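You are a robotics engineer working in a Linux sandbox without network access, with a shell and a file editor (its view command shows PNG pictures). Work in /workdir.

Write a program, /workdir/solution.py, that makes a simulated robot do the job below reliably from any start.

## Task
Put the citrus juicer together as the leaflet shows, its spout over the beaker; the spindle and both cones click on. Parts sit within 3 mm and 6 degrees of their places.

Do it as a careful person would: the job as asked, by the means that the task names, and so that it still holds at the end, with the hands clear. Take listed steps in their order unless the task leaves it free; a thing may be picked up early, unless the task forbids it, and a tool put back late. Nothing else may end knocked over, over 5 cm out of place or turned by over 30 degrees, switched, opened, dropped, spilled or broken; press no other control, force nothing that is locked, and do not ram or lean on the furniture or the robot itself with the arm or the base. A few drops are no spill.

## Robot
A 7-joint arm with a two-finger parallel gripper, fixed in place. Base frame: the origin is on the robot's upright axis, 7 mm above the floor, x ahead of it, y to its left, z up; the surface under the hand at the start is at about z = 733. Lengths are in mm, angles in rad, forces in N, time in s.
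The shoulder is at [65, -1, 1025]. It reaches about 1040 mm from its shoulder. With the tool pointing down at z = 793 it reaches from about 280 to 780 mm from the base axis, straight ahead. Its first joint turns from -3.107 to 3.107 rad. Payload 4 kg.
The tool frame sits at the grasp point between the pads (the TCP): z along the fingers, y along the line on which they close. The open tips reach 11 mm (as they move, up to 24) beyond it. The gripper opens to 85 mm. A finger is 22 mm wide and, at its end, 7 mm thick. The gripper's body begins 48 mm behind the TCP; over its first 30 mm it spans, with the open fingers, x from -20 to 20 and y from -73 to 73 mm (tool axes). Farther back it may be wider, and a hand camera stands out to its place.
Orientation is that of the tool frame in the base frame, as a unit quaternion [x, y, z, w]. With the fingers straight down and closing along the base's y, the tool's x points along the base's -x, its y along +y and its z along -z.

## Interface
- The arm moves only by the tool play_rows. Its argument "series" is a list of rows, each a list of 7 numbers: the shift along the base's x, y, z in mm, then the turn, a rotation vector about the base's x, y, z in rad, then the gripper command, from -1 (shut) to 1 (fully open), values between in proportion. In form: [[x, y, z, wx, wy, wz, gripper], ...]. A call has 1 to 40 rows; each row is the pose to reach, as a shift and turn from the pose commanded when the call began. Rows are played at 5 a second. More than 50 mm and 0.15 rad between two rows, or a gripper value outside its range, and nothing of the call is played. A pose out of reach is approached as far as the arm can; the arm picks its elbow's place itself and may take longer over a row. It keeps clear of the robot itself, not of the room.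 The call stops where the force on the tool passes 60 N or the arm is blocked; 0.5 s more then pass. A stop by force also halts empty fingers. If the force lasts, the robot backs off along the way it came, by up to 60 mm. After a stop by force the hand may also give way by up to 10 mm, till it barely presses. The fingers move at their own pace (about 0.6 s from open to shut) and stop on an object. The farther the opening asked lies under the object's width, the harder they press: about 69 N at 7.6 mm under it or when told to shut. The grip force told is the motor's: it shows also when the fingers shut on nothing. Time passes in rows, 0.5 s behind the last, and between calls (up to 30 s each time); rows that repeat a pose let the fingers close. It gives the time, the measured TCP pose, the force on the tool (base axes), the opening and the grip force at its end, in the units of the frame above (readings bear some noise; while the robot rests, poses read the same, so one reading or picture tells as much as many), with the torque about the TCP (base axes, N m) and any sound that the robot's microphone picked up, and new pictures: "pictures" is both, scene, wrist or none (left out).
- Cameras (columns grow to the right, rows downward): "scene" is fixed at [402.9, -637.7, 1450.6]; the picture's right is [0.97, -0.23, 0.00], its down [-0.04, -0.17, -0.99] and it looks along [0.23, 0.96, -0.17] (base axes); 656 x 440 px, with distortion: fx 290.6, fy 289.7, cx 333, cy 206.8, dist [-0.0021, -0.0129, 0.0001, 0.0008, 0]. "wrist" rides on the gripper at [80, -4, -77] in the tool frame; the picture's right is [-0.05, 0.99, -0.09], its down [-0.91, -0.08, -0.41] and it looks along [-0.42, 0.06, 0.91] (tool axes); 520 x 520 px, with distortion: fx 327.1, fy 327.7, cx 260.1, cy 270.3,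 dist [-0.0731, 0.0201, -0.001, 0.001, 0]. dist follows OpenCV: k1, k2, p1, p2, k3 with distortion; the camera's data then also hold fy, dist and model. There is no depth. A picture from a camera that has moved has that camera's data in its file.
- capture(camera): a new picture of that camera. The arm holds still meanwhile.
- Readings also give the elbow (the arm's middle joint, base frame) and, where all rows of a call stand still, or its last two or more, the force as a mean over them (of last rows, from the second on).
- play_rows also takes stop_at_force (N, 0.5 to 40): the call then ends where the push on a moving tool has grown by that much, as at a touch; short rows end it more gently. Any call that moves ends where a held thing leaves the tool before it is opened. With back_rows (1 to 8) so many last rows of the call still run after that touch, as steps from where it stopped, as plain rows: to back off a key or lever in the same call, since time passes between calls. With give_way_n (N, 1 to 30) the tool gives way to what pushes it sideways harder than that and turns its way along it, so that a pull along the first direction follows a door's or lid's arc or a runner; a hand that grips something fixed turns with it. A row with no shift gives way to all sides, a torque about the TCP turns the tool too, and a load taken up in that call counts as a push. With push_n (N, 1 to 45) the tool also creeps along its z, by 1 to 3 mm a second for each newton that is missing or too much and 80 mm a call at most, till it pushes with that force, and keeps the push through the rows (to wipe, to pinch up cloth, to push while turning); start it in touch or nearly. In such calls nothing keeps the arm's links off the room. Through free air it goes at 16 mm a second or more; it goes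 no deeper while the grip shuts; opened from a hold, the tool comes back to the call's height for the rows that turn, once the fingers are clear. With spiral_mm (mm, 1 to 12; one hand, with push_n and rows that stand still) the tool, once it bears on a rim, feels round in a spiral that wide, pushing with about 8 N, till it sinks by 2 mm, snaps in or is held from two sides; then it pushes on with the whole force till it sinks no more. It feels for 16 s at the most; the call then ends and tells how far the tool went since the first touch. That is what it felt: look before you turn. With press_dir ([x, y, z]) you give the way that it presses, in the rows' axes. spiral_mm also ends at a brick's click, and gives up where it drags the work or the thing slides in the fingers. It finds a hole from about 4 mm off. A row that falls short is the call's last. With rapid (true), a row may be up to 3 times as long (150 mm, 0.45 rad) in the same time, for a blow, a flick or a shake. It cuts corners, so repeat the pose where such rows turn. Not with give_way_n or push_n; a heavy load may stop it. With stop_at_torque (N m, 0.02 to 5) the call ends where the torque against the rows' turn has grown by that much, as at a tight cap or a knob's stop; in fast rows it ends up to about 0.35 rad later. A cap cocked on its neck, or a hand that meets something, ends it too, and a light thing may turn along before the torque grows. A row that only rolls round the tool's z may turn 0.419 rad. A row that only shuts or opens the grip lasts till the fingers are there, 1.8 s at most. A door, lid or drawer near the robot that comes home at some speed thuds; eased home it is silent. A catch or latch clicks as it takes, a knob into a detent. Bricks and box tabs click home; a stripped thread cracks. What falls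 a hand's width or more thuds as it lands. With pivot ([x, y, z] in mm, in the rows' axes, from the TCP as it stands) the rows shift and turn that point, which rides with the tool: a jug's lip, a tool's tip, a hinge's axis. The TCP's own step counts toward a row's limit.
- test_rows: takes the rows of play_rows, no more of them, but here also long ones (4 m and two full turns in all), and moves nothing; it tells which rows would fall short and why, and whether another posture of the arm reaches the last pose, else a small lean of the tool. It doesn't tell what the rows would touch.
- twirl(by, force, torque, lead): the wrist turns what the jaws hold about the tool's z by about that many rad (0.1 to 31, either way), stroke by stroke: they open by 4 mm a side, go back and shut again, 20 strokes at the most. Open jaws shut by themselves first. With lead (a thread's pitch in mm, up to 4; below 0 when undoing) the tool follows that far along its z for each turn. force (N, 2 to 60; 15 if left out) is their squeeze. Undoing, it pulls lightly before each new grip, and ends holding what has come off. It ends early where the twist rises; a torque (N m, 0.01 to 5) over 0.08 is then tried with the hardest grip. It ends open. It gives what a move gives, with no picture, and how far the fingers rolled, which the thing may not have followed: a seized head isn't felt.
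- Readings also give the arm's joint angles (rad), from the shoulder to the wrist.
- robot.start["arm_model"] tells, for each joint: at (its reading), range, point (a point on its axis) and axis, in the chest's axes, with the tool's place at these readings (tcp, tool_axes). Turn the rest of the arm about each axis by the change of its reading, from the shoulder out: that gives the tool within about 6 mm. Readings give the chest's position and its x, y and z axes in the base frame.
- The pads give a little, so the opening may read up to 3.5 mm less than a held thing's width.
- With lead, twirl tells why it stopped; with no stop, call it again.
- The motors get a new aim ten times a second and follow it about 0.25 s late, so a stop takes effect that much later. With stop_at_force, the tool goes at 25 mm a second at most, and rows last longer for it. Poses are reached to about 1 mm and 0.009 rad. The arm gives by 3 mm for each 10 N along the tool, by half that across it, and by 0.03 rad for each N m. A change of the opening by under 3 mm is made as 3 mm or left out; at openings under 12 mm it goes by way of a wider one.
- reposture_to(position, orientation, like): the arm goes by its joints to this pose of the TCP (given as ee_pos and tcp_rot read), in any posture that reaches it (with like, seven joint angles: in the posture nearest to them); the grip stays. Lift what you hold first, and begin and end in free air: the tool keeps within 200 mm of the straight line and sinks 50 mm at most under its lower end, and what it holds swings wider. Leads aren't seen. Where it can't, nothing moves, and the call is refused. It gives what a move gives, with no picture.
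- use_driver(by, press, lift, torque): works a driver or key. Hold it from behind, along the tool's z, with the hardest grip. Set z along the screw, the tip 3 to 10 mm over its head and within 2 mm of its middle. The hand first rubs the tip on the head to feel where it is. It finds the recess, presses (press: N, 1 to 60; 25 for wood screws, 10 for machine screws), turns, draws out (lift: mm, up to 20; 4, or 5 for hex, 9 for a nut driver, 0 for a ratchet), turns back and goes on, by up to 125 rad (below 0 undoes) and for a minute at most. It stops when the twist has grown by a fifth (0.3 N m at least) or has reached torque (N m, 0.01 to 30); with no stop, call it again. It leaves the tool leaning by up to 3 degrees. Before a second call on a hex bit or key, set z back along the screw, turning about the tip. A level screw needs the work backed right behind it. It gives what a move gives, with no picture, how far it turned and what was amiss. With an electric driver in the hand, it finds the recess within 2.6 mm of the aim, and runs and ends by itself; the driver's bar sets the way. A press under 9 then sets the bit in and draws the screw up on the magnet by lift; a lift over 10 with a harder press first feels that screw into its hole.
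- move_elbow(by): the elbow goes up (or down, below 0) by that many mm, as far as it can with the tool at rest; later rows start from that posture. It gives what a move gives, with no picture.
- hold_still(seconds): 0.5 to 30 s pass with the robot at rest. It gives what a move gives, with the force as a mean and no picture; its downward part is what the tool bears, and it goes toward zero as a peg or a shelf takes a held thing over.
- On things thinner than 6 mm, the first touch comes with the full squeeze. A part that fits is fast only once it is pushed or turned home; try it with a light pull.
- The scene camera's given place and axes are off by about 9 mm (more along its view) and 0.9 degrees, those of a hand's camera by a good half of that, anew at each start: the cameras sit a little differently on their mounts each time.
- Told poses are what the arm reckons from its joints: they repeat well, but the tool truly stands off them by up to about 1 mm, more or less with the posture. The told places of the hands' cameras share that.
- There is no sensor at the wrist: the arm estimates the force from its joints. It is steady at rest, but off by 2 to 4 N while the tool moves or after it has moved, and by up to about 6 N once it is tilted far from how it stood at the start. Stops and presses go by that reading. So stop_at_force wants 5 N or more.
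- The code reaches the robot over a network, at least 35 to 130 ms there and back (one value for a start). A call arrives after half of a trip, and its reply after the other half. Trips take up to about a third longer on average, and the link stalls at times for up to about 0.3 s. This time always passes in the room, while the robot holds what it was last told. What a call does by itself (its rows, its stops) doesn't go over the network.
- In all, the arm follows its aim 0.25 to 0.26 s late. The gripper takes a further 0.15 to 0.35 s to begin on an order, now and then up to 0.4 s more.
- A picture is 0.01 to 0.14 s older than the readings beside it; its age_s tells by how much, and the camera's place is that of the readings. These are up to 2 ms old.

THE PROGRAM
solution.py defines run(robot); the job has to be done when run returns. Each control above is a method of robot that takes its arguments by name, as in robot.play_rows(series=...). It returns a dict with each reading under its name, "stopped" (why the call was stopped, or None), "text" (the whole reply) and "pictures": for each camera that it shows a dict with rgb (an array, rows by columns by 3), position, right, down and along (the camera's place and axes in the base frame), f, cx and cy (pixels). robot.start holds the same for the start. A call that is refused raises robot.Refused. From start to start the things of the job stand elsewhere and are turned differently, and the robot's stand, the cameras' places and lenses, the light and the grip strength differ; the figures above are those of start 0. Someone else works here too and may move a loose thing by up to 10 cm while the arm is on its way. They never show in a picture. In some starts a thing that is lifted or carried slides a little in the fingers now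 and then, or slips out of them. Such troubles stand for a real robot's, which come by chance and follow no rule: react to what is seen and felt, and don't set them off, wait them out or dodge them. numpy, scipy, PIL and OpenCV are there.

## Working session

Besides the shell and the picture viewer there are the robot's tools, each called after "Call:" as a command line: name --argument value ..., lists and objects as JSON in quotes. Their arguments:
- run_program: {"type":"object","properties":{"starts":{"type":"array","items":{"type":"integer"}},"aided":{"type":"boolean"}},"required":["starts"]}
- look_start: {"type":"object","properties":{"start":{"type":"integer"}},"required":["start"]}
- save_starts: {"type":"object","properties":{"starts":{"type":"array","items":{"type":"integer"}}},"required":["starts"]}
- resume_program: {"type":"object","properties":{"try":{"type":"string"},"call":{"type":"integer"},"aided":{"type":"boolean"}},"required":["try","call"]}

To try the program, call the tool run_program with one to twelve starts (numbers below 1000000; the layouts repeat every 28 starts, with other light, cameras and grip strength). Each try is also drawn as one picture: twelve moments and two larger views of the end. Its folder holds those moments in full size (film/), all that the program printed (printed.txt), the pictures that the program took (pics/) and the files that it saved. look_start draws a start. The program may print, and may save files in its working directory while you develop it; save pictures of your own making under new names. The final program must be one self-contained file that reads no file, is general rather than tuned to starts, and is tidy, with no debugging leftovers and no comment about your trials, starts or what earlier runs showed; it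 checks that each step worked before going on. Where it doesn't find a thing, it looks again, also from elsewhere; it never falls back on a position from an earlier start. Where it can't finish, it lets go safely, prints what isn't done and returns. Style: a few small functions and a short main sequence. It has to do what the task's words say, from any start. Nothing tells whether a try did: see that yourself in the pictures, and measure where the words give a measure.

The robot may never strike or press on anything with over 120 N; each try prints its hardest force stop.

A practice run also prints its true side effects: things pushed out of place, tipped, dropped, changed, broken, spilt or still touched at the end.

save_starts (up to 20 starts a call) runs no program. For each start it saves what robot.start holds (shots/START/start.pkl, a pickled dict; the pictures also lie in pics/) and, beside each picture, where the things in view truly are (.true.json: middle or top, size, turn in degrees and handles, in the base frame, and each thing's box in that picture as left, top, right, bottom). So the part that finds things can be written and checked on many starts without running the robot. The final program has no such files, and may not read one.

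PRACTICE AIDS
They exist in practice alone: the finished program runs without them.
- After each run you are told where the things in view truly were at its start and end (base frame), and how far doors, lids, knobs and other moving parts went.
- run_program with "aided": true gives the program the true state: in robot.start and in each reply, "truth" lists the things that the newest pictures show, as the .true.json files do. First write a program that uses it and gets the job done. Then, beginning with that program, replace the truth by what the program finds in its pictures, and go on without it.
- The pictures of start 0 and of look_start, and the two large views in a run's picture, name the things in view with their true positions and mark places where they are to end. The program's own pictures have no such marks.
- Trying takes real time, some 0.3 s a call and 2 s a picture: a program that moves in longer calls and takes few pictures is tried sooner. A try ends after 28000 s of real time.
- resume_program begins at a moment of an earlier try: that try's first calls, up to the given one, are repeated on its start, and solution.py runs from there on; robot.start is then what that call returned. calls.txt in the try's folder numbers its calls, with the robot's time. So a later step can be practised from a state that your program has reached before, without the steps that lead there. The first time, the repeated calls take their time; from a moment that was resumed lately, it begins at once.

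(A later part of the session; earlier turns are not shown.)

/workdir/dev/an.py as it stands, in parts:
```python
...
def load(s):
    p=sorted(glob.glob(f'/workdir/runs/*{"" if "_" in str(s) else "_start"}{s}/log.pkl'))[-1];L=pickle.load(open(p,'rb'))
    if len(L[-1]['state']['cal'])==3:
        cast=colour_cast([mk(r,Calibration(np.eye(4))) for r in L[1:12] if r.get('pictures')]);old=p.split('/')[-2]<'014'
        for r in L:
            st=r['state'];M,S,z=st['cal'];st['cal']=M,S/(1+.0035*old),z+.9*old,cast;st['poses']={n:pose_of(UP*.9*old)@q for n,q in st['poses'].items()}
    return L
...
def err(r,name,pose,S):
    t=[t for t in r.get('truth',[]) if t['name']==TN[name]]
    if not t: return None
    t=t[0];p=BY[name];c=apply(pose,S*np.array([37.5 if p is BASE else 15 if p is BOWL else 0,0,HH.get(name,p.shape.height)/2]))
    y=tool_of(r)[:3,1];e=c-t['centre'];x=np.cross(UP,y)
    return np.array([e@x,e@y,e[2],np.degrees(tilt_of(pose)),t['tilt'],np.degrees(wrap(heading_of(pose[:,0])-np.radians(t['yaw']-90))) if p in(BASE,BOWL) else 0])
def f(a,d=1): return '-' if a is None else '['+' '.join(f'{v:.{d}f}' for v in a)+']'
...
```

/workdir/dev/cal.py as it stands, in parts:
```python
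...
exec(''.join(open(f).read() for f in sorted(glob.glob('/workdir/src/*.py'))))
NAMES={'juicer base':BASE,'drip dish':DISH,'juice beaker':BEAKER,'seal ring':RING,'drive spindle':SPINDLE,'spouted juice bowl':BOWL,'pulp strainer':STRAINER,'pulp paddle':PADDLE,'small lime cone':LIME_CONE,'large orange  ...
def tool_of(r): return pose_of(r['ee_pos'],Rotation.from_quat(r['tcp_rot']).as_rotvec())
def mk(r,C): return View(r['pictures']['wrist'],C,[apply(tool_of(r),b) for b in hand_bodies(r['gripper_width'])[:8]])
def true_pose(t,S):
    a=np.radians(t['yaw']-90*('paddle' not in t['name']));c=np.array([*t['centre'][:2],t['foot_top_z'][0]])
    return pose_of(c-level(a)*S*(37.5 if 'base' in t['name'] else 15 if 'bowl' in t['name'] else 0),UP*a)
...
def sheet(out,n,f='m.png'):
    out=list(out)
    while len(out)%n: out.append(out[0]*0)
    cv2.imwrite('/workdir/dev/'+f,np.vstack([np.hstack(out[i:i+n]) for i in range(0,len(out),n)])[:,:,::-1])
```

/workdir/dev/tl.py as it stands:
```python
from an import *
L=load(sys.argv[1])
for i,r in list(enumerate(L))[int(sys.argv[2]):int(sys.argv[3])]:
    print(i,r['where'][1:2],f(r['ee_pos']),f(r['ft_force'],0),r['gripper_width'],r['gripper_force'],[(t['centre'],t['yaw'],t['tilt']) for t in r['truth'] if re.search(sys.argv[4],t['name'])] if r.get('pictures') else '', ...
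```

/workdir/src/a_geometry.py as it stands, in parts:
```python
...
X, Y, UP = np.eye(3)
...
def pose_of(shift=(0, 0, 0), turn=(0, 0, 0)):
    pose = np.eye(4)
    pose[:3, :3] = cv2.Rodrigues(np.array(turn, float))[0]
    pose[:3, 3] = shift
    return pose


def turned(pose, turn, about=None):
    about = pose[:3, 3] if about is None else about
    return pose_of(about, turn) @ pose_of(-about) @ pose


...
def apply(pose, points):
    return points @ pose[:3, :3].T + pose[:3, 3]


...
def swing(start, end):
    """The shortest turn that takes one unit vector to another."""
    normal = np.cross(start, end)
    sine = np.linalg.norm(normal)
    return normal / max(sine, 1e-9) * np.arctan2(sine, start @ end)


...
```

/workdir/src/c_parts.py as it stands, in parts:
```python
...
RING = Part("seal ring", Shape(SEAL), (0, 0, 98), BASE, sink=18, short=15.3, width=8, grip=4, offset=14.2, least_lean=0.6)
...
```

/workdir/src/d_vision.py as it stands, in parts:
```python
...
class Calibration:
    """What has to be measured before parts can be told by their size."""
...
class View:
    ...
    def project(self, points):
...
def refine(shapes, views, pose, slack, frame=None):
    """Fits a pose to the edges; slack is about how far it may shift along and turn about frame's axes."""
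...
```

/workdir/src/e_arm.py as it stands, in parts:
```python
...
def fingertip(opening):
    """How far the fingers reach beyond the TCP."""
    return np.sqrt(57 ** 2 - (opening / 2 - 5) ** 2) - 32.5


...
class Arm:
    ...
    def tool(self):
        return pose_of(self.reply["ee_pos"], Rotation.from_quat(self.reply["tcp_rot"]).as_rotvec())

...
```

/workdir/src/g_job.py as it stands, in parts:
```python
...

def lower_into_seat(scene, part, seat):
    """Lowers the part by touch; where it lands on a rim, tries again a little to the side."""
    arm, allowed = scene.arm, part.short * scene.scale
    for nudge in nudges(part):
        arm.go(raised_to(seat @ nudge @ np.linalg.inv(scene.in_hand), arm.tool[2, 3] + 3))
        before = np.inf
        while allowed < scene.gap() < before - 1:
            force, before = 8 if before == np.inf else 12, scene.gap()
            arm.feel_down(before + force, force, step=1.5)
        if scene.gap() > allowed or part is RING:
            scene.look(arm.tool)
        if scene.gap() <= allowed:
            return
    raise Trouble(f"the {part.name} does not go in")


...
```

View /workdir/dev/m.png

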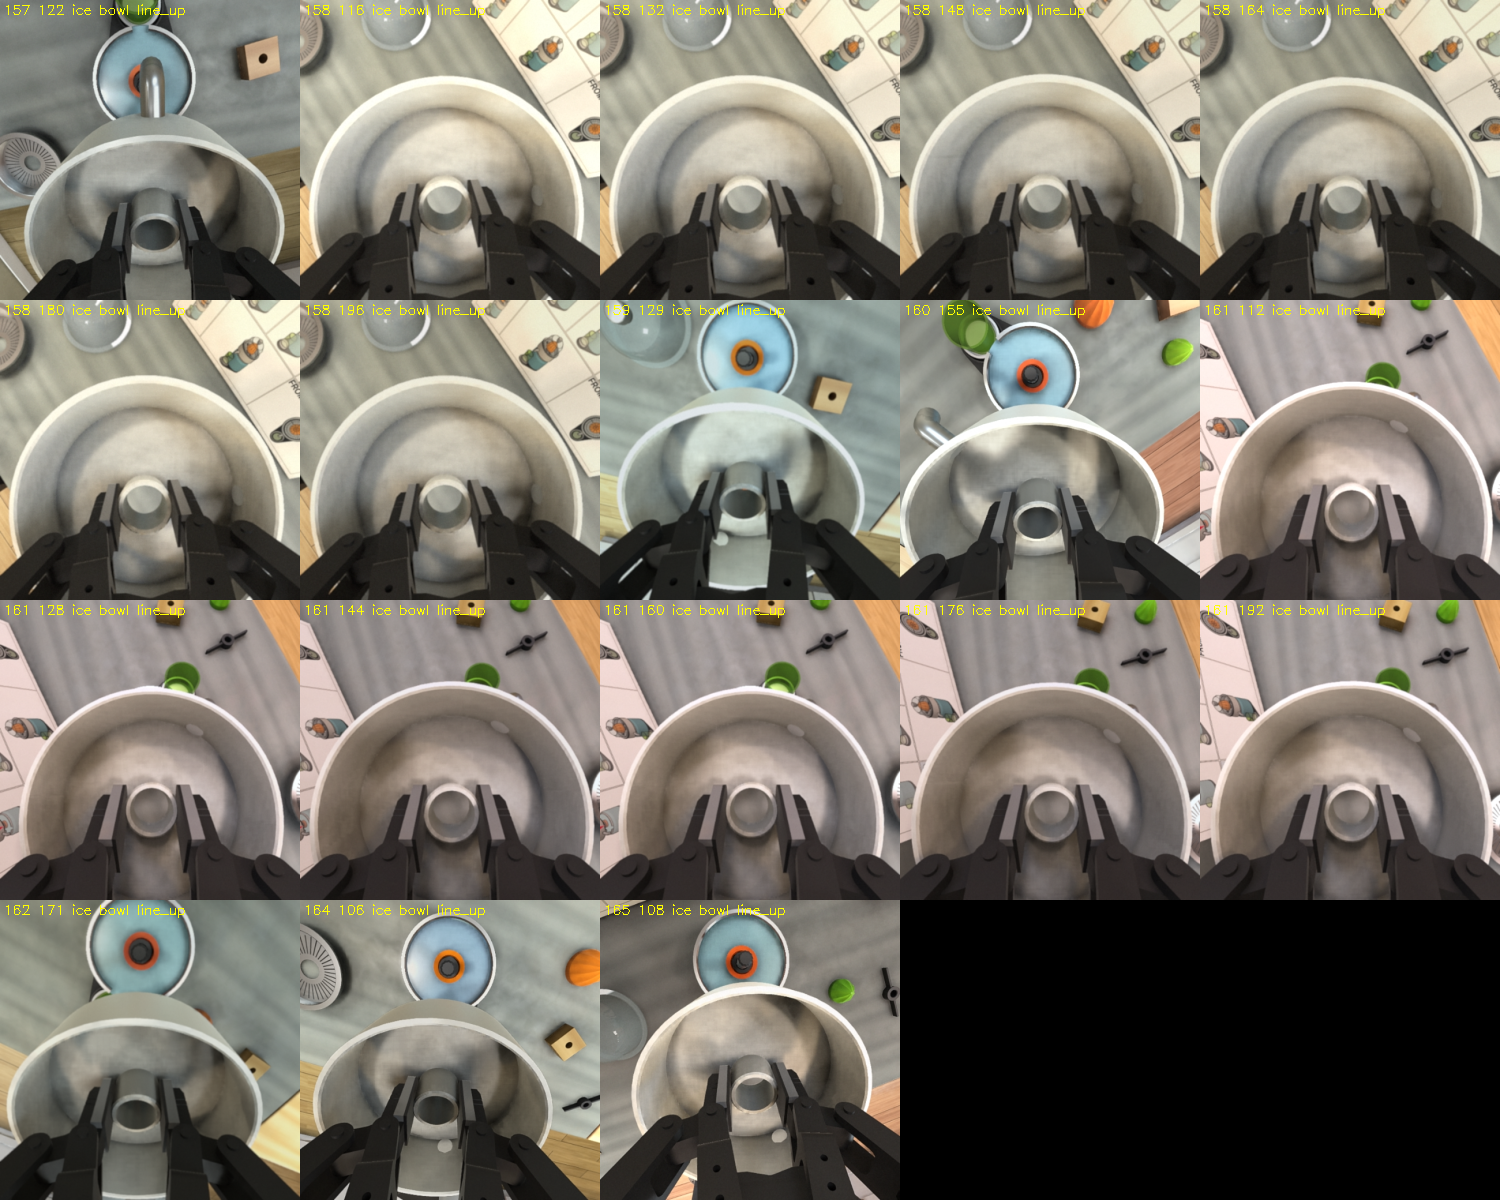

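```bash
cd /workdir/dev && cat cal.py | head -60; cat > /tmp/v.py <<'E'
from an import *
out=[]
for s in (157,158,159,160,161,162,164,165):
    L=load(s)
    I=[i for i,r in enumerate(L) if r.get('pictures') and r['part']=='seal ring' and ('line_up' in r['where'] or 'lower_into_seat' in r['where']) and not r['stopped']]
    for i in I[-3:]:
        r=L[i];st=r['state'];v=mk(r,Calibration(*st['cal']));t=[t for t in r['truth'] if t['name']=='seal ring']
        if not t: continue
        p=v.project(np.array(t[0]['centre']));im=v.lens['rgb'].copy();e=cv2.Canny(v.free*255,1,2)>0;im[e]=(0,255,0)
        out.append(cv2.putText(cv2.resize(cv2.getRectSubPix(im,(150,150),tuple(p.round())),(250,250),interpolation=cv2.INTER_CUBIC),f'{s} {i} t{t[0]["tilt"]}',(3,14),0,.5,(255,255,0),1))
sheet(out,6)
E
PYTHONPATH=. python /tmp/v.py
```

```text
import sys,pickle,time,glob
exec(''.join(open(f).read() for f in sorted(glob.glob('/workdir/src/*.py'))))
NAMES={'juicer base':BASE,'drip dish':DISH,'juice beaker':BEAKER,'seal ring':RING,'drive spindle':SPINDLE,'spouted juice bowl':BOWL,'pulp strainer':STRAINER,'pulp paddle':PADDLE,'small lime cone':LIME_CONE,'large orange cone':ORANGE_CONE,'dust cover':COVER}
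def tool_of(r): return pose_of(r['ee_pos'],Rotation.from_quat(r['tcp_rot']).as_rotvec())
def mk(r,C): return View(r['pictures']['wrist'],C,[apply(tool_of(r),b) for b in hand_bodies(r['gripper_width'])[:8]])
def true_pose(t,S):
    a=np.radians(t['yaw']-90*('paddle' not in t['name']));c=np.array([*t['centre'][:2],t['foot_top_z'][0]])
    return pose_of(c-level(a)*S*(37.5 if 'base' in t['name'] else 15 if 'bowl' in t['name'] else 0),UP*a)
def data(s):
    L=pickle.load(open(f'../runs/009_start{s}/log.pkl','rb'));T={}
    for r in L: T.update({t['name']:t for t in r['truth']})
    S=(T['juicer base']['size'][1]+T['pulp strainer']['size'][0]+T['spouted juice bowl']['size'][1]+T['dust cover']['size'][0]+T['juicer base']['size'][0]+T['pulp paddle']['size'][0])/(195+132+158+128+120+100)
    return L,T,S
def draw(v,shs,pose,sz=380,skip=1,pad=10):
    a=np.vstack([v.outline([sh],pose)[1] for sh in shs if sh]);b=np.clip(a,0,520);m=(b.min(0)+b.max(0))/2;k=sz/2/(np.ptp(b,axis=0).max()/2+pad)
    rgb=v.lens['rgb'].copy();rgb[v.free==0,2]=np.minimum(rgb[v.free==0,2],225)+30
    im=cv2.warpAffine(rgb,np.array([[k,0,sz/2-k*m[0]],[0,k,sz/2-k*m[1]]]),(sz,sz),flags=cv2.INTER_CUBIC);im=((im/255)**.65*255).astype(np.uint8)
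    for p in (a[::skip]-m)*k+sz/2: cv2.circle(im,tuple(np.round(p).astype(int)),1,(255,0,0),-1)
    return im
def sheet(out,n,f='m.png'):
    out=list(out)
    while len(out)%n: out.append(out[0]*0)
    cv2.imwrite('/workdir/dev/'+f,np.vstack([np.hstack(out[i:i+n]) for i in range(0,len(out),n)])[:,:,::-1])Traceback (most recent call last):
  File "/tmp/v.py", line 1, in <module>
    from an import *
  File "/workdir/dev/an.py", line 1, in <module>
    from cal import *
  File "/workdir/dev/cal.py", line 2, in <module>
    exec(''.join(open(f).read() for f in sorted(glob.glob('/workdir/src/*.py'))))
    ~~~~^^^^^^^^^^^^^^^^^^^^^^^^^^^^^^^^^^^^^^^^^^^^^^^^^^^^^^^^^^^^^^^^^^^^^^^^^
  File "<string>", line 10, in <module>
ModuleNotFoundError: No module named 'cv2'
```

View /workdir/dev/m.png

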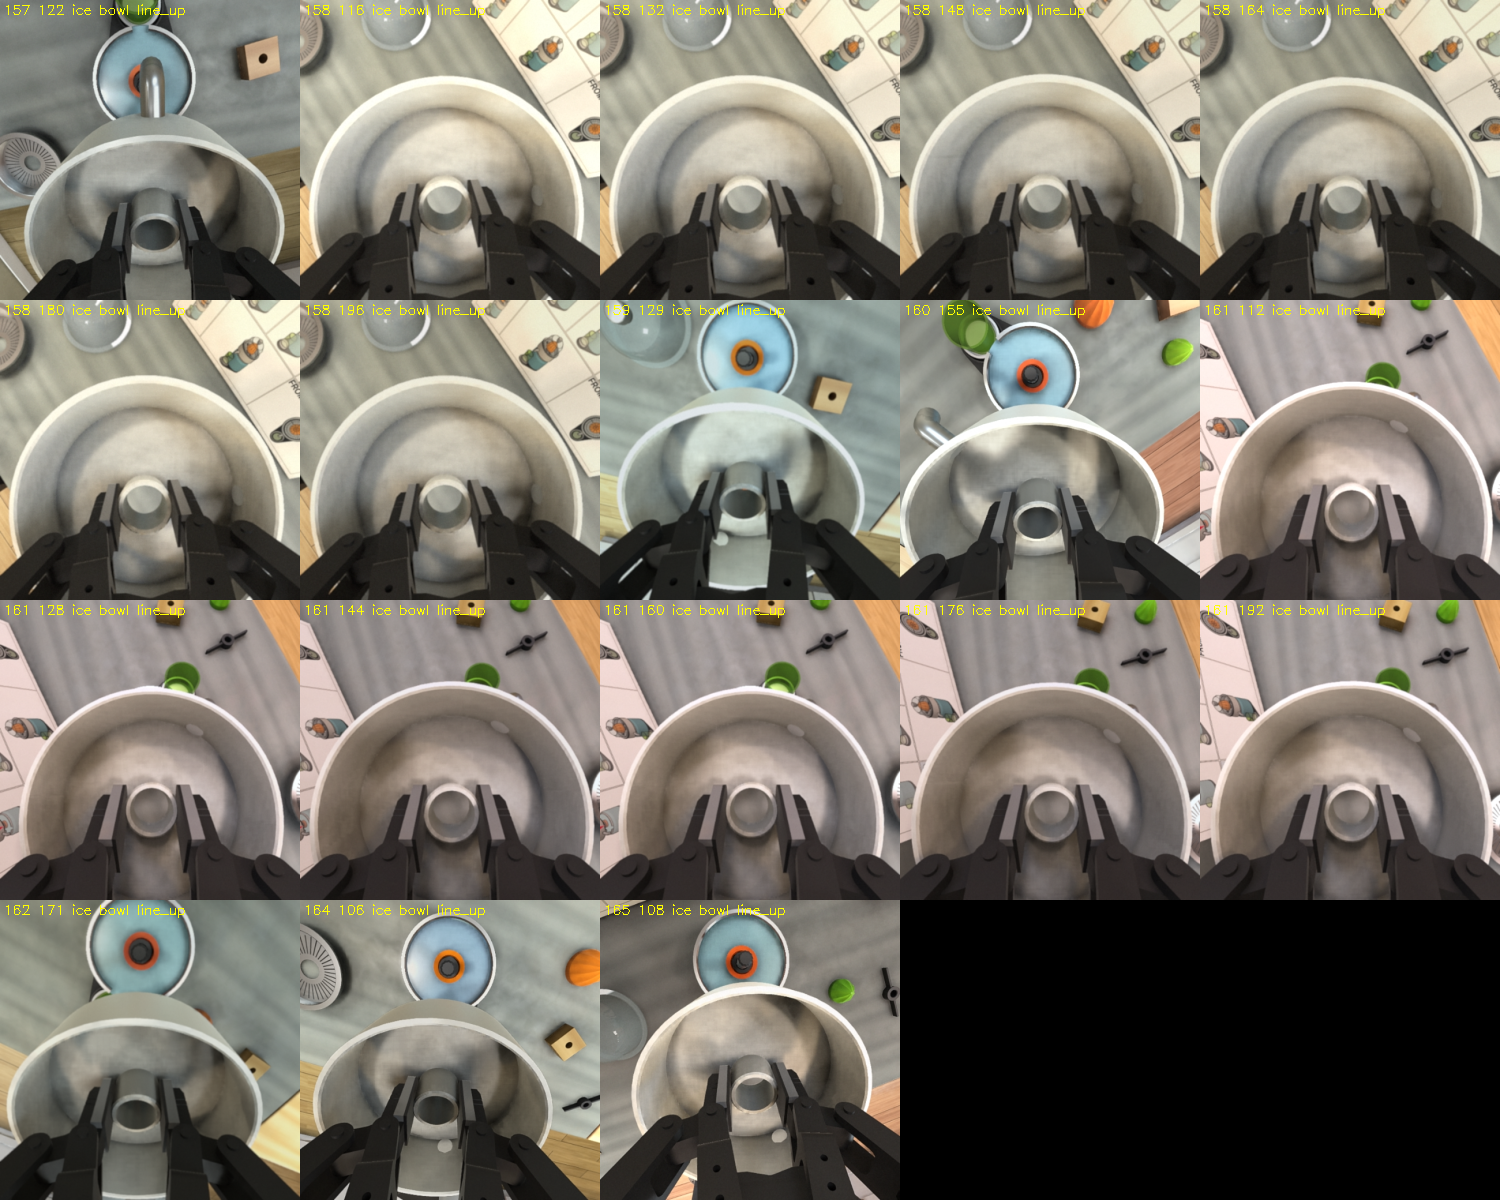

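```bash
cd /workdir/dev && cp /tmp/v.py t_v.py && python t_v.py && echo ok
```

```text
ok
```

View /workdir/dev/m.png

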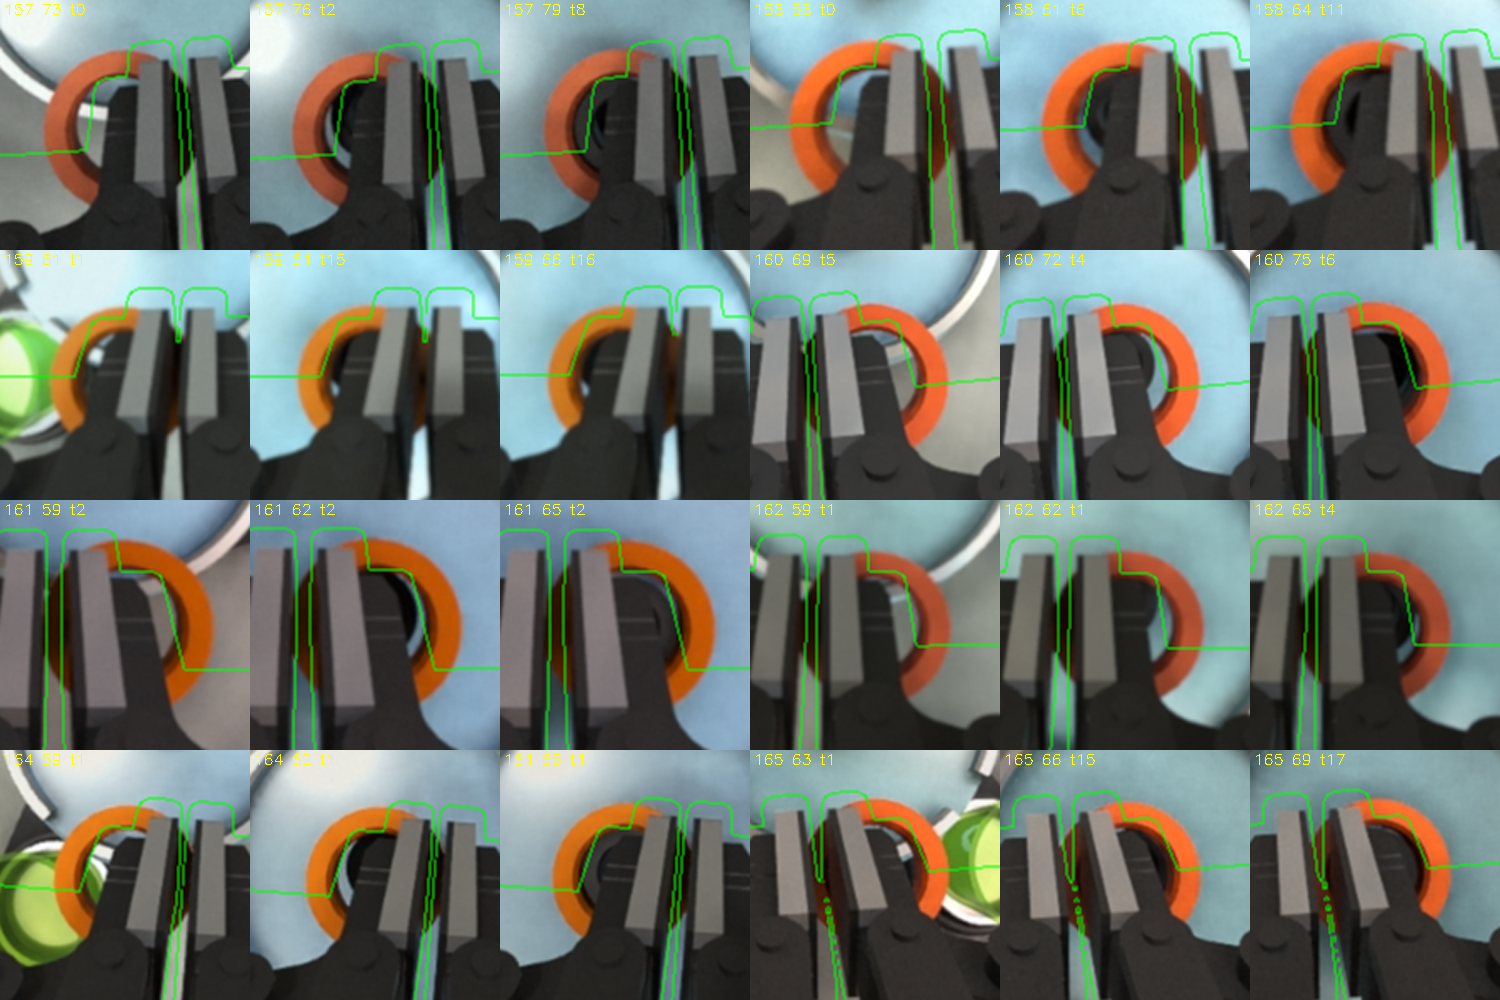

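```bash
cd /workdir/dev && cat > t_v.py <<'E'
from bench2 import *
E
cat > t_v.py <<'E'
from an import *
for s in (157,158,159,160,161,162,164,165):
    L=load(s)
    g=[i for i,r in enumerate(L) if r['part']=='seal ring' and r['where'][1:3]==['set_fingers','pick_up']][-1]
    ih=L[g]['state']['in_hand'];S=L[g]['state']['cal'][1]
    I=[i for i,r in enumerate(L) if i>g and r.get('pictures') and r['part']=='seal ring' and ('line_up' in r['where'] or 'lower_into_seat' in r['where']) and not r['stopped']]
    print(s,'S %.3f'%S,'w',L[g]['gripper_width'],L[g]['gripper_force'],'inhand y %.1f'%(ih[1,3]/S))
    for i in I[:3]:
        r=L[i];st=r['state'];v=mk(r,Calibration(*st['cal']));T={t['name']:t for t in r['truth']};t=T['seal ring'];tool=tool_of(r);P=tool@ih
        pads=tool@pose_of(UP*(fingertip(r['gripper_width'])-11));pads=turned(pads,swing(pads[:3,2],-UP))
        Q=refine([RING.shape],[v],P,(1,1,0,0,0,0),pads)
        b=true_pose(T['juicer base'],S);d=np.array(t['centre'])-b[:3,3];y=tool[:3,1];x=np.cross(UP,y)
        print('  ',i,'geom',f(err(r,'seal ring',P,S)[:5]),'refined',f(err(r,'seal ring',Q,S)[:2]),'true y %.1f'%(apply(np.linalg.inv(tool),np.array(t['centre']))[1]/S),'ring-boss',f([d@x,d@y*np.sign(ih[1,3]),d[2]/S-103]))
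E
python t_v.py
```

```text
157 S 1.031 w 5.7 41.7 inhand y -14.8
   73 geom [2.2 -0.6 -1.2 0.1 0.0] refined [0.7 -0.5] true y -14.2 ring-boss [-53.4 0.0 40.5]
   76 geom [1.5 -0.6 -1.2 1.8 2.0] refined [0.3 -0.6] true y -14.3 ring-boss [-1.4 -4.1 23.1]
   79 geom [2.1 -0.5 -1.6 6.7 8.0] refined [1.0 -0.4] true y -14.3 ring-boss [-0.4 -14.1 12.4]
158 S 1.082 w 7.1 54.3 inhand y -14.7
   58 geom [3.0 -0.6 0.5 0.1 0.0] refined [2.6 0.0] true y -14.2 ring-boss [-54.5 -1.2 40.3]
   61 geom [2.3 -0.1 0.7 5.4 6.0] refined [2.0 0.5] true y -14.7 ring-boss [-1.8 -14.1 32.9]
   64 geom [2.8 0.3 0.2 12.0 11.0] refined [2.3 0.6] true y -15.0 ring-boss [-1.2 -25.4 12.6]
159 S 0.979 w 5.1 69.2 inhand y -13.3
   61 geom [2.8 1.4 -0.5 0.2 1.0] refined [2.8 1.3] true y -14.8 ring-boss [-53.6 1.7 41.1]
   64 geom [2.5 0.3 -0.7 14.3 15.0] refined [2.5 0.3] true y -13.7 ring-boss [-3.0 -34.0 32.9]
   66 geom [2.7 0.3 -0.4 14.6 16.0] refined [2.7 0.3] true y -13.7 ring-boss [-2.3 -34.7 36.0]
160 S 0.943 w 5.3 66.4 inhand y 14.7
   69 geom [1.7 -0.4 -0.8 0.3 5.0] refined [1.1 -0.2] true y 15.1 ring-boss [-52.5 0.6 43.3]
   72 geom [1.1 -0.1 -0.8 2.8 4.0] refined [0.3 -0.1] true y 14.9 ring-boss [-0.9 -4.5 34.9]
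   75 geom [1.6 -0.3 -0.8 8.5 6.0] refined [0.9 -0.1] true y 15.0 ring-boss [0.7 -17.8 18.9]
161 S 0.943 w 5.9 54.9 inhand y 14.1
   59 geom [2.3 -0.9 -0.4 0.2 2.0] refined [1.7 -1.3] true y 15.0 ring-boss [-52.7 1.4 43.3]
   62 geom [2.5 -1.0 0.1 4.3 2.0] refined [2.0 -1.5] true y 15.1 ring-boss [-0.8 -8.5 24.2]
   65 geom [2.3 -0.3 -0.5 3.3 2.0] refined [1.4 -0.0] true y 14.3 ring-boss [0.5 -6.4 13.6]
162 S 0.952 w 6.0 52.5 inhand y 14.0
   59 geom [3.2 -0.8 -1.3 0.4 1.0] refined [3.1 -1.2] true y 14.9 ring-boss [-53.8 1.7 43.0]
   62 geom [3.2 -0.2 -1.3 1.3 1.0] refined [2.7 -0.4] true y 14.2 ring-boss [-3.2 -2.5 35.7]
   65 geom [3.0 -0.8 -1.2 4.5 4.0] refined [2.6 -1.0] true y 14.8 ring-boss [-1.8 -8.4 17.8]
164 S 0.965 w 5.1 59.3 inhand y -15.1
   59 geom [2.6 0.3 0.9 0.4 1.0] refined [1.5 0.9] true y -15.3 ring-boss [-53.1 -0.3 42.1]
   62 geom [1.3 0.2 0.4 0.8 1.0] refined [0.5 0.4] true y -15.3 ring-boss [-0.9 -0.9 28.6]
   65 geom [2.4 -0.5 0.7 3.3 4.0] refined [1.5 -0.4] true y -14.6 ring-boss [-0.9 -7.0 13.1]
165 S 0.977 w 6.8 20.5 inhand y 14.7
   63 geom [2.5 0.2 -0.6 0.3 1.0] refined [2.1 0.4] true y 14.4 ring-boss [-53.8 -0.3 43.4]
   66 geom [2.5 0.3 -0.3 16.3 15.0] refined [2.3 0.1] true y 14.4 ring-boss [-1.0 -37.1 33.2]
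   69 geom [2.8 0.3 -0.2 18.3 17.0] refined [2.7 0.3] true y 14.4 ring-boss [-0.4 -34.5 12.7]
```

```bash
cd /workdir/dev && python an.py 159 '(trainer|ime cone) (pick_up|line_up|lower|let_go)' | cut -c1-200 | sed 's/lower_into_seat/L/; s/stopped in row//' | awk 'NR<32 || NR>58'; python an.py 160,162 '(paddle|ime cone) (line_up|lower).*(look|feel)' | cut -c1-200 | sed 's/lower_into_seat/L/; s/stopped in row//'
```

```text
# 159
143 strainer pick_up/look [601.9 549.5 804.8] [0 1 -0] w24.0/0 err [-0.3 0.4 -0.1 0.0 0.0 0.0]
144 strainer pick_up [602.4 550.5 804.4] [-0 1 -2] w24.0/0
145 strainer pick_up/feel_down [602.7 550.1 771.6] [-1 1 1] w24.0/0
146 strainer pick_up/set_fingers [602.8 550.5 772.4] [0 -0 2] w9.6/71
147 strainer line_up/look [607.5 177.1 971.7] [-1 -0 -0] w9.3/71 held [0.6 0.3 -0.1 4.3 5.0 0.0] 0.44 guide [0.2 0.5 -0.6 0.0 0.0 0.6]
148 strainer line_up [682.7 206.3 980.1] [-1 0 -0] w9.3/72
149 strainer line_up/feel_down [683.1 206.2 930.0] [-1 -1 0] w9.3/72
150 strainer L [683.2 206.5 933.7] [-0 -0 0] w9.3/72
151 strainer L/feel_down [682.2 207.2 913.5] [-2 -1 1] w9.3/72  20: touch
152 strainer L/feel_down [682.1 207.2 913.3] [-3 -0 1] w9.3/72  7: touch
153 strainer L/look [682.3 207.2 913.5] [-3 0 1] w9.3/72 held [-0.2 1.6 -1.4 2.1 1.0 0.0] 0.40 guide [0.2 0.5 -0.6 0.0 0.0 0.6]
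154 strainer L [684.1 205.5 916.6] [-2 -0 0] w9.3/71
155 strainer L/feel_down [683.4 206.3 914.1] [-3 1 2] w9.3/71  7: touch
156 strainer L/feel_down [683.3 206.5 913.9] [-4 -0 2] w9.3/72  8: touch
157 strainer L/look [683.3 206.3 913.8] [-4 1 3] w9.3/72 held [0.3 1.5 -3.7 1.6 3.0 0.0] 0.40 guide [0.2 0.5 -0.6 0.0 0.0 0.6]
158 strainer L [684.4 205.2 916.0] [-1 -2 -0] w9.3/72
159 strainer L/feel_down [683.6 205.8 914.0] [-2 -1 2] w9.3/72  7: touch
160 strainer L/feel_down [683.6 205.8 913.9] [-4 -1 2] w9.3/71  8: touch
161 strainer L/look [683.6 205.8 913.9] [-4 -1 3] w9.3/72 held [0.5 1.9 -4.0 0.8 4.0 0.0] 0.40 guide [-0.2 1.5 -0.6 0.0 0.0 0.6]
162 strainer L [684.3 205.2 914.9] [-2 -2 -0] w9.3/72
163 strainer L/feel_down [684.0 206.1 914.7] [-2 -2 2] w9.3/71  7: touch
164 strainer L/look [683.7 206.2 914.3] [-2 -1 2] w9.3/71 held [-0.4 2.2 -4.5 1.0 5.0 0.0] 0.40 guide [-0.2 1.5 -1.6 0.0 1.0 0.6]
165 strainer L [683.6 204.9 916.2] [-1 -2 -1] w9.3/72
166 strainer L/feel_down [682.4 205.4 914.0] [-1 -1 0] w9.3/71  7: touch
167 strainer L/feel_down [682.2 205.5 914.1] [-2 -1 1] w9.3/71  8: touch
168 strainer L/look [683.1 205.7 914.5] [-3 -1 2] w9.3/72 held [0.3 1.8 -3.9 0.8 6.0 0.0] 0.40 guide [0.7 1.8 -1.6 0.0 1.0 -0.4]
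169 strainer L [683.3 206.6 916.7] [-0 -1 -1] w9.3/71
170 strainer L/feel_down [683.3 206.4 914.6] [-2 -0 -0] w9.3/72  6: touch
171 strainer L/feel_down [683.1 205.9 914.4] [-2 -0 0] w9.3/72  8: touch
172 strainer L/look [683.4 206.1 914.5] [-2 -2 0] w9.3/72 held [0.5 1.9 -3.6 0.8 5.0 0.0] 0.41 guide [-0.2 1.5 -0.6 0.0 1.0 -0.4]
211 strainer pick_up [602.1 551.4 804.9] [-0 1 -0] w24.0/0
212 strainer pick_up/feel_down [601.6 550.9 771.2] [-0 -0 0] w24.0/0
213 strainer pick_up/set_fingers [601.8 551.2 773.3] [-0 -1 2] w10.2/72
214 strainer line_up/look [611.3 188.9 972.0] [-1 -0 -1] w9.9/72 held [-0.5 1.4 -3.3 2.5 6.0 0.0] 0.40 guide [-0.4 0.8 -0.6 0.0 0.0 0.8]
215 strainer line_up [688.3 209.6 981.5] [0 -0 -0] w9.9/72
216 strainer line_up/feel_down [688.2 209.1 934.0] [-1 -1 -1] w9.9/72
217 strainer L [689.0 209.1 937.7] [0 -0 -1] w9.9/72
218 strainer L/feel_down [689.3 209.4 902.3] [-2 0 6] w9.9/72
219 strainer let_go/set_fingers [688.9 209.4 902.5] [-1 0 0] w25.6/0
220 strainer let_go [689.2 209.2 973.7] [-0 -0 -1] w25.6/0
244 ime cone pick_up/look [827.0 96.2 818.8] [-0 0 0] w55.0/0 err [-0.5 0.4 -0.3 0.0 0.0 0.0]
245 ime cone pick_up [826.7 95.2 817.6] [0 -0 1] w55.0/0
246 ime cone pick_up/feel_down [826.8 95.5 764.6] [-1 0 0] w55.0/0
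247 ime cone pick_up/set_fingers [826.6 95.5 764.4] [-1 0 0] w39.7/71
248 ime cone line_up/look [649.8 136.6 964.3] [-1 -0 -1] w39.7/71 held [-0.5 -0.3 0.6 0.3 0.0 0.0] 0.46 guide [0.3 1.7 -0.8 0.0 0.0 0.0]
249 ime cone line_up [701.8 148.6 962.7] [-2 -1 0] w39.7/71
250 ime cone line_up/feel_down [701.1 148.6 943.7] [-0 -1 0] w39.7/71
251 ime cone L [701.0 148.8 947.4] [-0 -2 -1] w39.7/71
252 ime cone L/feel_down [701.4 149.2 938.5] [-1 -1 1] w39.7/71  12: touch
253 ime cone L/feel_down [701.6 149.0 938.4] [-1 -1 0] w39.0/70  9: touch
254 ime cone L/look [701.3 148.7 938.5] [-1 0 1] w39.0/71 held [-1.0 -0.6 0.3 0.6 2.0 0.0] 0.54 guide [0.3 1.7 -0.8 0.0 0.0 0.0]
255 ime cone L [702.3 148.4 940.6] [-1 -1 0] w39.0/71
256 ime cone L/feel_down [702.5 148.6 939.1] [-1 -0 0] w39.0/71  8: touch
257 ime cone L/feel_down [702.3 148.5 938.9] [-1 -0 -1] w39.0/70  9: touch
258 ime cone L/look [701.7 148.5 938.5] [-1 -0 -1] w39.0/70 held [-0.7 -0.3 0.3 0.3 3.0 0.0] 0.52 guide [0.3 1.7 -0.8 0.0 0.0 0.0]
259 ime cone L [700.8 149.6 941.6] [-1 -0 -1] w39.0/70
260 ime cone L/feel_down [700.9 149.7 937.2] [0 -2 0] w39.0/70  9: touch
261 ime cone L/feel_down [700.6 149.7 936.5] [-1 -0 -1] w39.0/70  8: touch
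262 ime cone L/look [700.4 149.3 937.3] [-1 -0 1] w39.0/70 held [-1.0 -0.1 1.2 0.6 3.0 0.0] 0.55 guide [0.3 1.7 -0.8 0.0 0.0 0.0]
263 ime cone L [702.1 149.5 940.0] [-0 -1 0] w39.0/70
264 ime cone L/feel_down [702.0 149.5 938.0] [-1 -1 1] w39.0/70  7: touch
265 ime cone L/feel_down [702.3 149.5 938.5] [-1 -1 1] w39.0/70  8: touch
266 ime cone L/look [701.7 149.2 937.8] [-0 -0 0] w39.0/70 held [-0.7 0.0 0.3 0.2 4.0 0.0] 0.52 guide [0.3 1.7 -0.8 0.0 0.0 0.0]
267 ime cone L [700.6 148.8 940.9] [-2 -1 -1] w39.0/70
268 ime cone L/feel_down [700.1 149.7 916.6] [-3 0 0] w39.0/70  22: touch
269 ime cone let_go/set_fingers [701.1 148.4 916.3] [-2 -0 -1] w54.7/0
270 ime cone let_go [700.4 148.4 997.2] [-1 -0 0] w54.7/0
# 160
190 p paddle line_up/look [206.8 484.6 961.0] [-1 1 0] w22.7/70 held [0.1 -1.4 0.6 0.7 1.0 0.0] 0.39 guide [1.5 0.1 0.7 0.0 0.0 0.0]
192 p paddle line_up/feel_down [242.3 516.1 942.4] [-1 1 2] w22.7/70
194 p paddle L/feel_down [242.9 517.5 934.9] [-1 1 2] w22.7/69  11: touch
195 p paddle L/feel_down [242.8 517.3 934.9] [-1 2 2] w22.7/70  7: touch
196 p paddle L/look [242.7 517.4 934.9] [-1 2 2] w22.7/70 held [0.4 -1.0 0.6 0.2 0.0 0.0] 0.26 guide [1.5 0.1 0.7 0.0 0.0 0.0]
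198 p paddle L/feel_down [242.8 517.5 935.0] [-0 2 1] w22.7/69  7: touch
199 p paddle L/feel_down [242.6 517.3 934.9] [-0 2 2] w22.7/70  7: touch
200 p paddle L/look [243.3 516.2 935.4] [-1 2 2] w22.7/70 held [0.5 -0.5 0.6 0.7 0.0 0.0] 0.29 guide [1.5 0.1 0.7 0.0 0.0 0.0]
202 p paddle L/feel_down [241.6 516.6 898.1] [-2 1 2] w22.7/69  31: touch
215 ime cone line_up/look [229.7 470.4 956.9] [0 2 0] w39.2/70 held [0.5 -0.8 1.0 0.4 0.0 0.0] 0.49 guide [0.9 1.5 0.7 0.0 0.0 0.0]
217 ime cone line_up/feel_down [245.8 518.5 938.0] [-0 0 2] w39.2/70
219 ime cone L/feel_down [245.9 520.0 931.4] [-2 -0 2] w39.2/69  12: touch
220 ime cone L/feel_down [245.9 520.0 931.3] [-1 0 1] w39.2/69  7: touch
221 ime cone L/look [246.4 519.1 932.0] [-1 0 2] w39.2/69 held [0.5 -0.1 0.4 0.1 0.0 0.0] 0.43 guide [0.9 1.5 0.7 0.0 0.0 0.0]
223 ime cone L/feel_down [247.4 520.2 932.5] [0 1 0] w39.2/70  6: touch
224 ime cone L/feel_down [246.0 520.2 931.5] [-0 1 0] w39.2/69  7: touch
225 ime cone L/look [246.5 519.3 932.0] [-1 2 1] w39.2/69 held [0.3 -0.8 0.5 0.3 0.0 0.0] 0.41 guide [0.9 1.5 0.7 0.0 0.0 0.0]
227 ime cone L/feel_down [244.5 519.2 909.9] [-1 2 2] w39.2/69  22: touch
# 162
205 p paddle line_up/look [624.3 275.0 968.5] [-3 1 1] w23.6/54 held [-0.4 0.7 -0.3 0.6 0.0 0.0] 0.36 guide [0.3 0.5 -0.7 0.0 0.0 0.0]
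207 p paddle line_up/feel_down [650.4 315.9 949.6] [-3 1 1] w23.6/54
209 p paddle L/feel_down [649.9 315.7 905.8] [-2 -0 3] w23.6/54  35: touch
222 ime cone line_up/look [599.4 289.6 967.8] [-2 1 -1] w38.4/54 held [-0.2 0.2 0.2 0.4 0.0 0.0] 0.42 guide [0.3 -0.1 -0.7 0.0 0.0 0.0]
224 ime cone line_up/feel_down [645.9 313.7 948.6] [-4 0 -0] w38.4/54
226 ime cone L/feel_down [645.8 314.5 941.1] [-5 0 -1] w38.4/54  10: touch
227 ime cone L/feel_down [646.3 314.7 941.4] [-2 0 -0] w38.4/54  10: touch
228 ime cone L/look [645.7 314.1 941.9] [-2 1 -0] w38.4/54 held [-1.4 0.1 1.1 0.7 5.0 0.0] 0.41 guide [0.3 -0.1 -0.7 0.0 0.0 0.0]
230 ime cone L/feel_down [647.0 313.9 941.6] [-4 1 -1] w38.4/54  8: touch
231 ime cone L/feel_down [646.7 314.1 941.3] [-4 -0 -2] w38.4/54  8: touch
232 ime cone L/look [646.9 313.6 941.6] [-3 1 -2] w38.4/54 held [-0.8 0.7 -3.4 0.9 4.0 0.0] 0.37 guide [0.3 -0.1 -0.7 0.0 0.0 0.0]
234 ime cone L/feel_down [645.0 313.8 921.3] [-2 -1 2] w38.0/54  20: touch
```

```bash
cd /workdir/dev && python an.py 159 '^(147|153|157|164|172|214) ' 3 -500 && python tl.py 159 146 222 'strainer|bowl' | grep '\[(' | cut -c1-230
```

```text
147 ['go'] [607.5 177.1 971.7] [-1 -0 -0] 9.3 71.4 [([692.0, 154.0, 862.0], -100.0, 0), ([630.0, 124.0, 946.0], 10.0, 5)] 
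153 ['go'] [682.3 207.2 913.5] [-3 0 1] 9.3 71.8 [([692.0, 154.0, 862.0], -100.0, 0), ([706.0, 153.0, 892.0], 10.0, 1)] 
157 ['go'] [683.3 206.3 913.8] [-4 1 3] 9.3 71.7 [([692.0, 154.0, 862.0], -100.0, 0), ([706.0, 152.0, 890.0], 10.0, 3)] 
161 ['go'] [683.6 205.8 913.9] [-4 -1 3] 9.3 72.2 [([692.0, 155.0, 862.0], -100.0, 0), ([706.0, 152.0, 889.0], 10.0, 4)] 
164 ['go'] [683.7 206.2 914.3] [-2 -1 2] 9.3 71.1 [([692.0, 155.0, 863.0], -100.0, 1), ([707.0, 153.0, 889.0], 9.0, 5)] 
168 ['go'] [683.1 205.7 914.5] [-3 -1 2] 9.3 71.5 [([691.0, 155.0, 863.0], -99.0, 1), ([706.0, 153.0, 888.0], 10.0, 6)] 
172 ['go'] [683.4 206.1 914.5] [-2 -2 0] 9.3 71.8 [([692.0, 155.0, 862.0], -99.0, 1), ([706.0, 153.0, 889.0], 10.0, 5)] 
176 ['go'] [682.2 206.3 914.4] [-1 -0 2] 9.3 72.0 [([692.0, 155.0, 862.0], -98.0, 1), ([706.0, 153.0, 889.0], 10.0, 5)] 
180 ['go'] [684.0 205.0 914.6] [-4 -0 1] 9.3 71.6 [([692.0, 154.0, 862.0], -98.0, 0), ([707.0, 152.0, 889.0], 9.0, 5)] 
184 ['go'] [682.0 206.8 914.4] [-1 -1 -0] 9.3 71.6 [([691.0, 155.0, 862.0], -98.0, 1), ([705.0, 154.0, 889.0], 10.0, 4)] 
187 ['go'] [684.1 207.4 915.6] [-4 0 2] 9.3 71.8 [([692.0, 155.0, 864.0], -97.0, 2), ([707.0, 154.0, 890.0], 9.0, 5)] 
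191 ['go'] [681.4 206.5 914.0] [-1 -0 3] 9.3 71.3 [([691.0, 154.0, 862.0], -97.0, 0), ([705.0, 153.0, 890.0], 10.0, 3)] 
195 ['go'] [682.8 207.5 914.3] [0 -2 1] 9.3 71.1 [([692.0, 154.0, 863.0], -96.0, 1), ([706.0, 154.0, 890.0], 10.0, 3)] 
198 ['go'] [683.5 205.5 915.9] [-1 0 1] 9.3 71.6 [([692.0, 154.0, 862.0], -97.0, 0), ([707.0, 152.0, 892.0], 10.0, 4)] 
199 ['go'] [598.8 540.6 979.2] [-1 -1 -0] 9.3 71.7 [([692.0, 154.0, 862.0], -97.0, 0), ([654.0, 524.0, 955.0], 59.0, 6)] 
204 ['go'] [679.1 200.6 1065.3] [-0 1 1] 25.3 0.0 [([692.0, 154.0, 862.0], -97.0, 0), ([655.0, 525.0, 750.0], 60.0, 0)] 
205 ['go'] [603.9 132.6 1064.6] [-0 -1 -1] 25.3 0.1 [([692.0, 154.0, 862.0], -97.0, 0), ([655.0, 525.0, 750.0], 60.0, 0)] 
206 ['go'] [702.4 106.9 1065.1] [-1 -1 1] 25.3 0.1 [([692.0, 154.0, 862.0], -97.0, 0), ([655.0, 525.0, 750.0], 60.0, 0)] 
207 ['go'] [605.8 566.8 977.2] [-1 -0 0] 85.1 0.0 [([692.0, 154.0, 862.0], -97.0, 0), ([655.0, 525.0, 750.0], 60.0, 0)] 
208 ['go'] [564.0 450.3 977.7] [-1 0 -0] 85.1 0.0 [([692.0, 154.0, 862.0], -97.0, 0), ([655.0, 525.0, 750.0], 60.0, 0)] 
209 ['go'] [685.2 478.6 976.9] [-1 -0 -0] 85.1 0.0 [([692.0, 154.0, 862.0], -97.0, 0), ([655.0, 525.0, 750.0], 60.0, 0)] 
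210 ['go'] [601.8 551.1 803.9] [-0 1 -1] 24.0 0.0 [([692.0, 154.0, 862.0], -97.0, 0), ([655.0, 525.0, 750.0], 60.0, 0)] 
214 ['go'] [611.3 188.9 972.0] [-1 -0 -1] 9.9 72.4 [([692.0, 154.0, 862.0], -97.0, 0), ([630.0, 134.0, 947.0], 13.0, 6)] 
221 ['go'] [675.9 193.2 1001.4] [-1 1 -1] 84.8 0.1 [([692.0, 154.0, 862.0], -97.0, 0), ([706.0, 152.0, 881.0], 12.0, 0)] 
```

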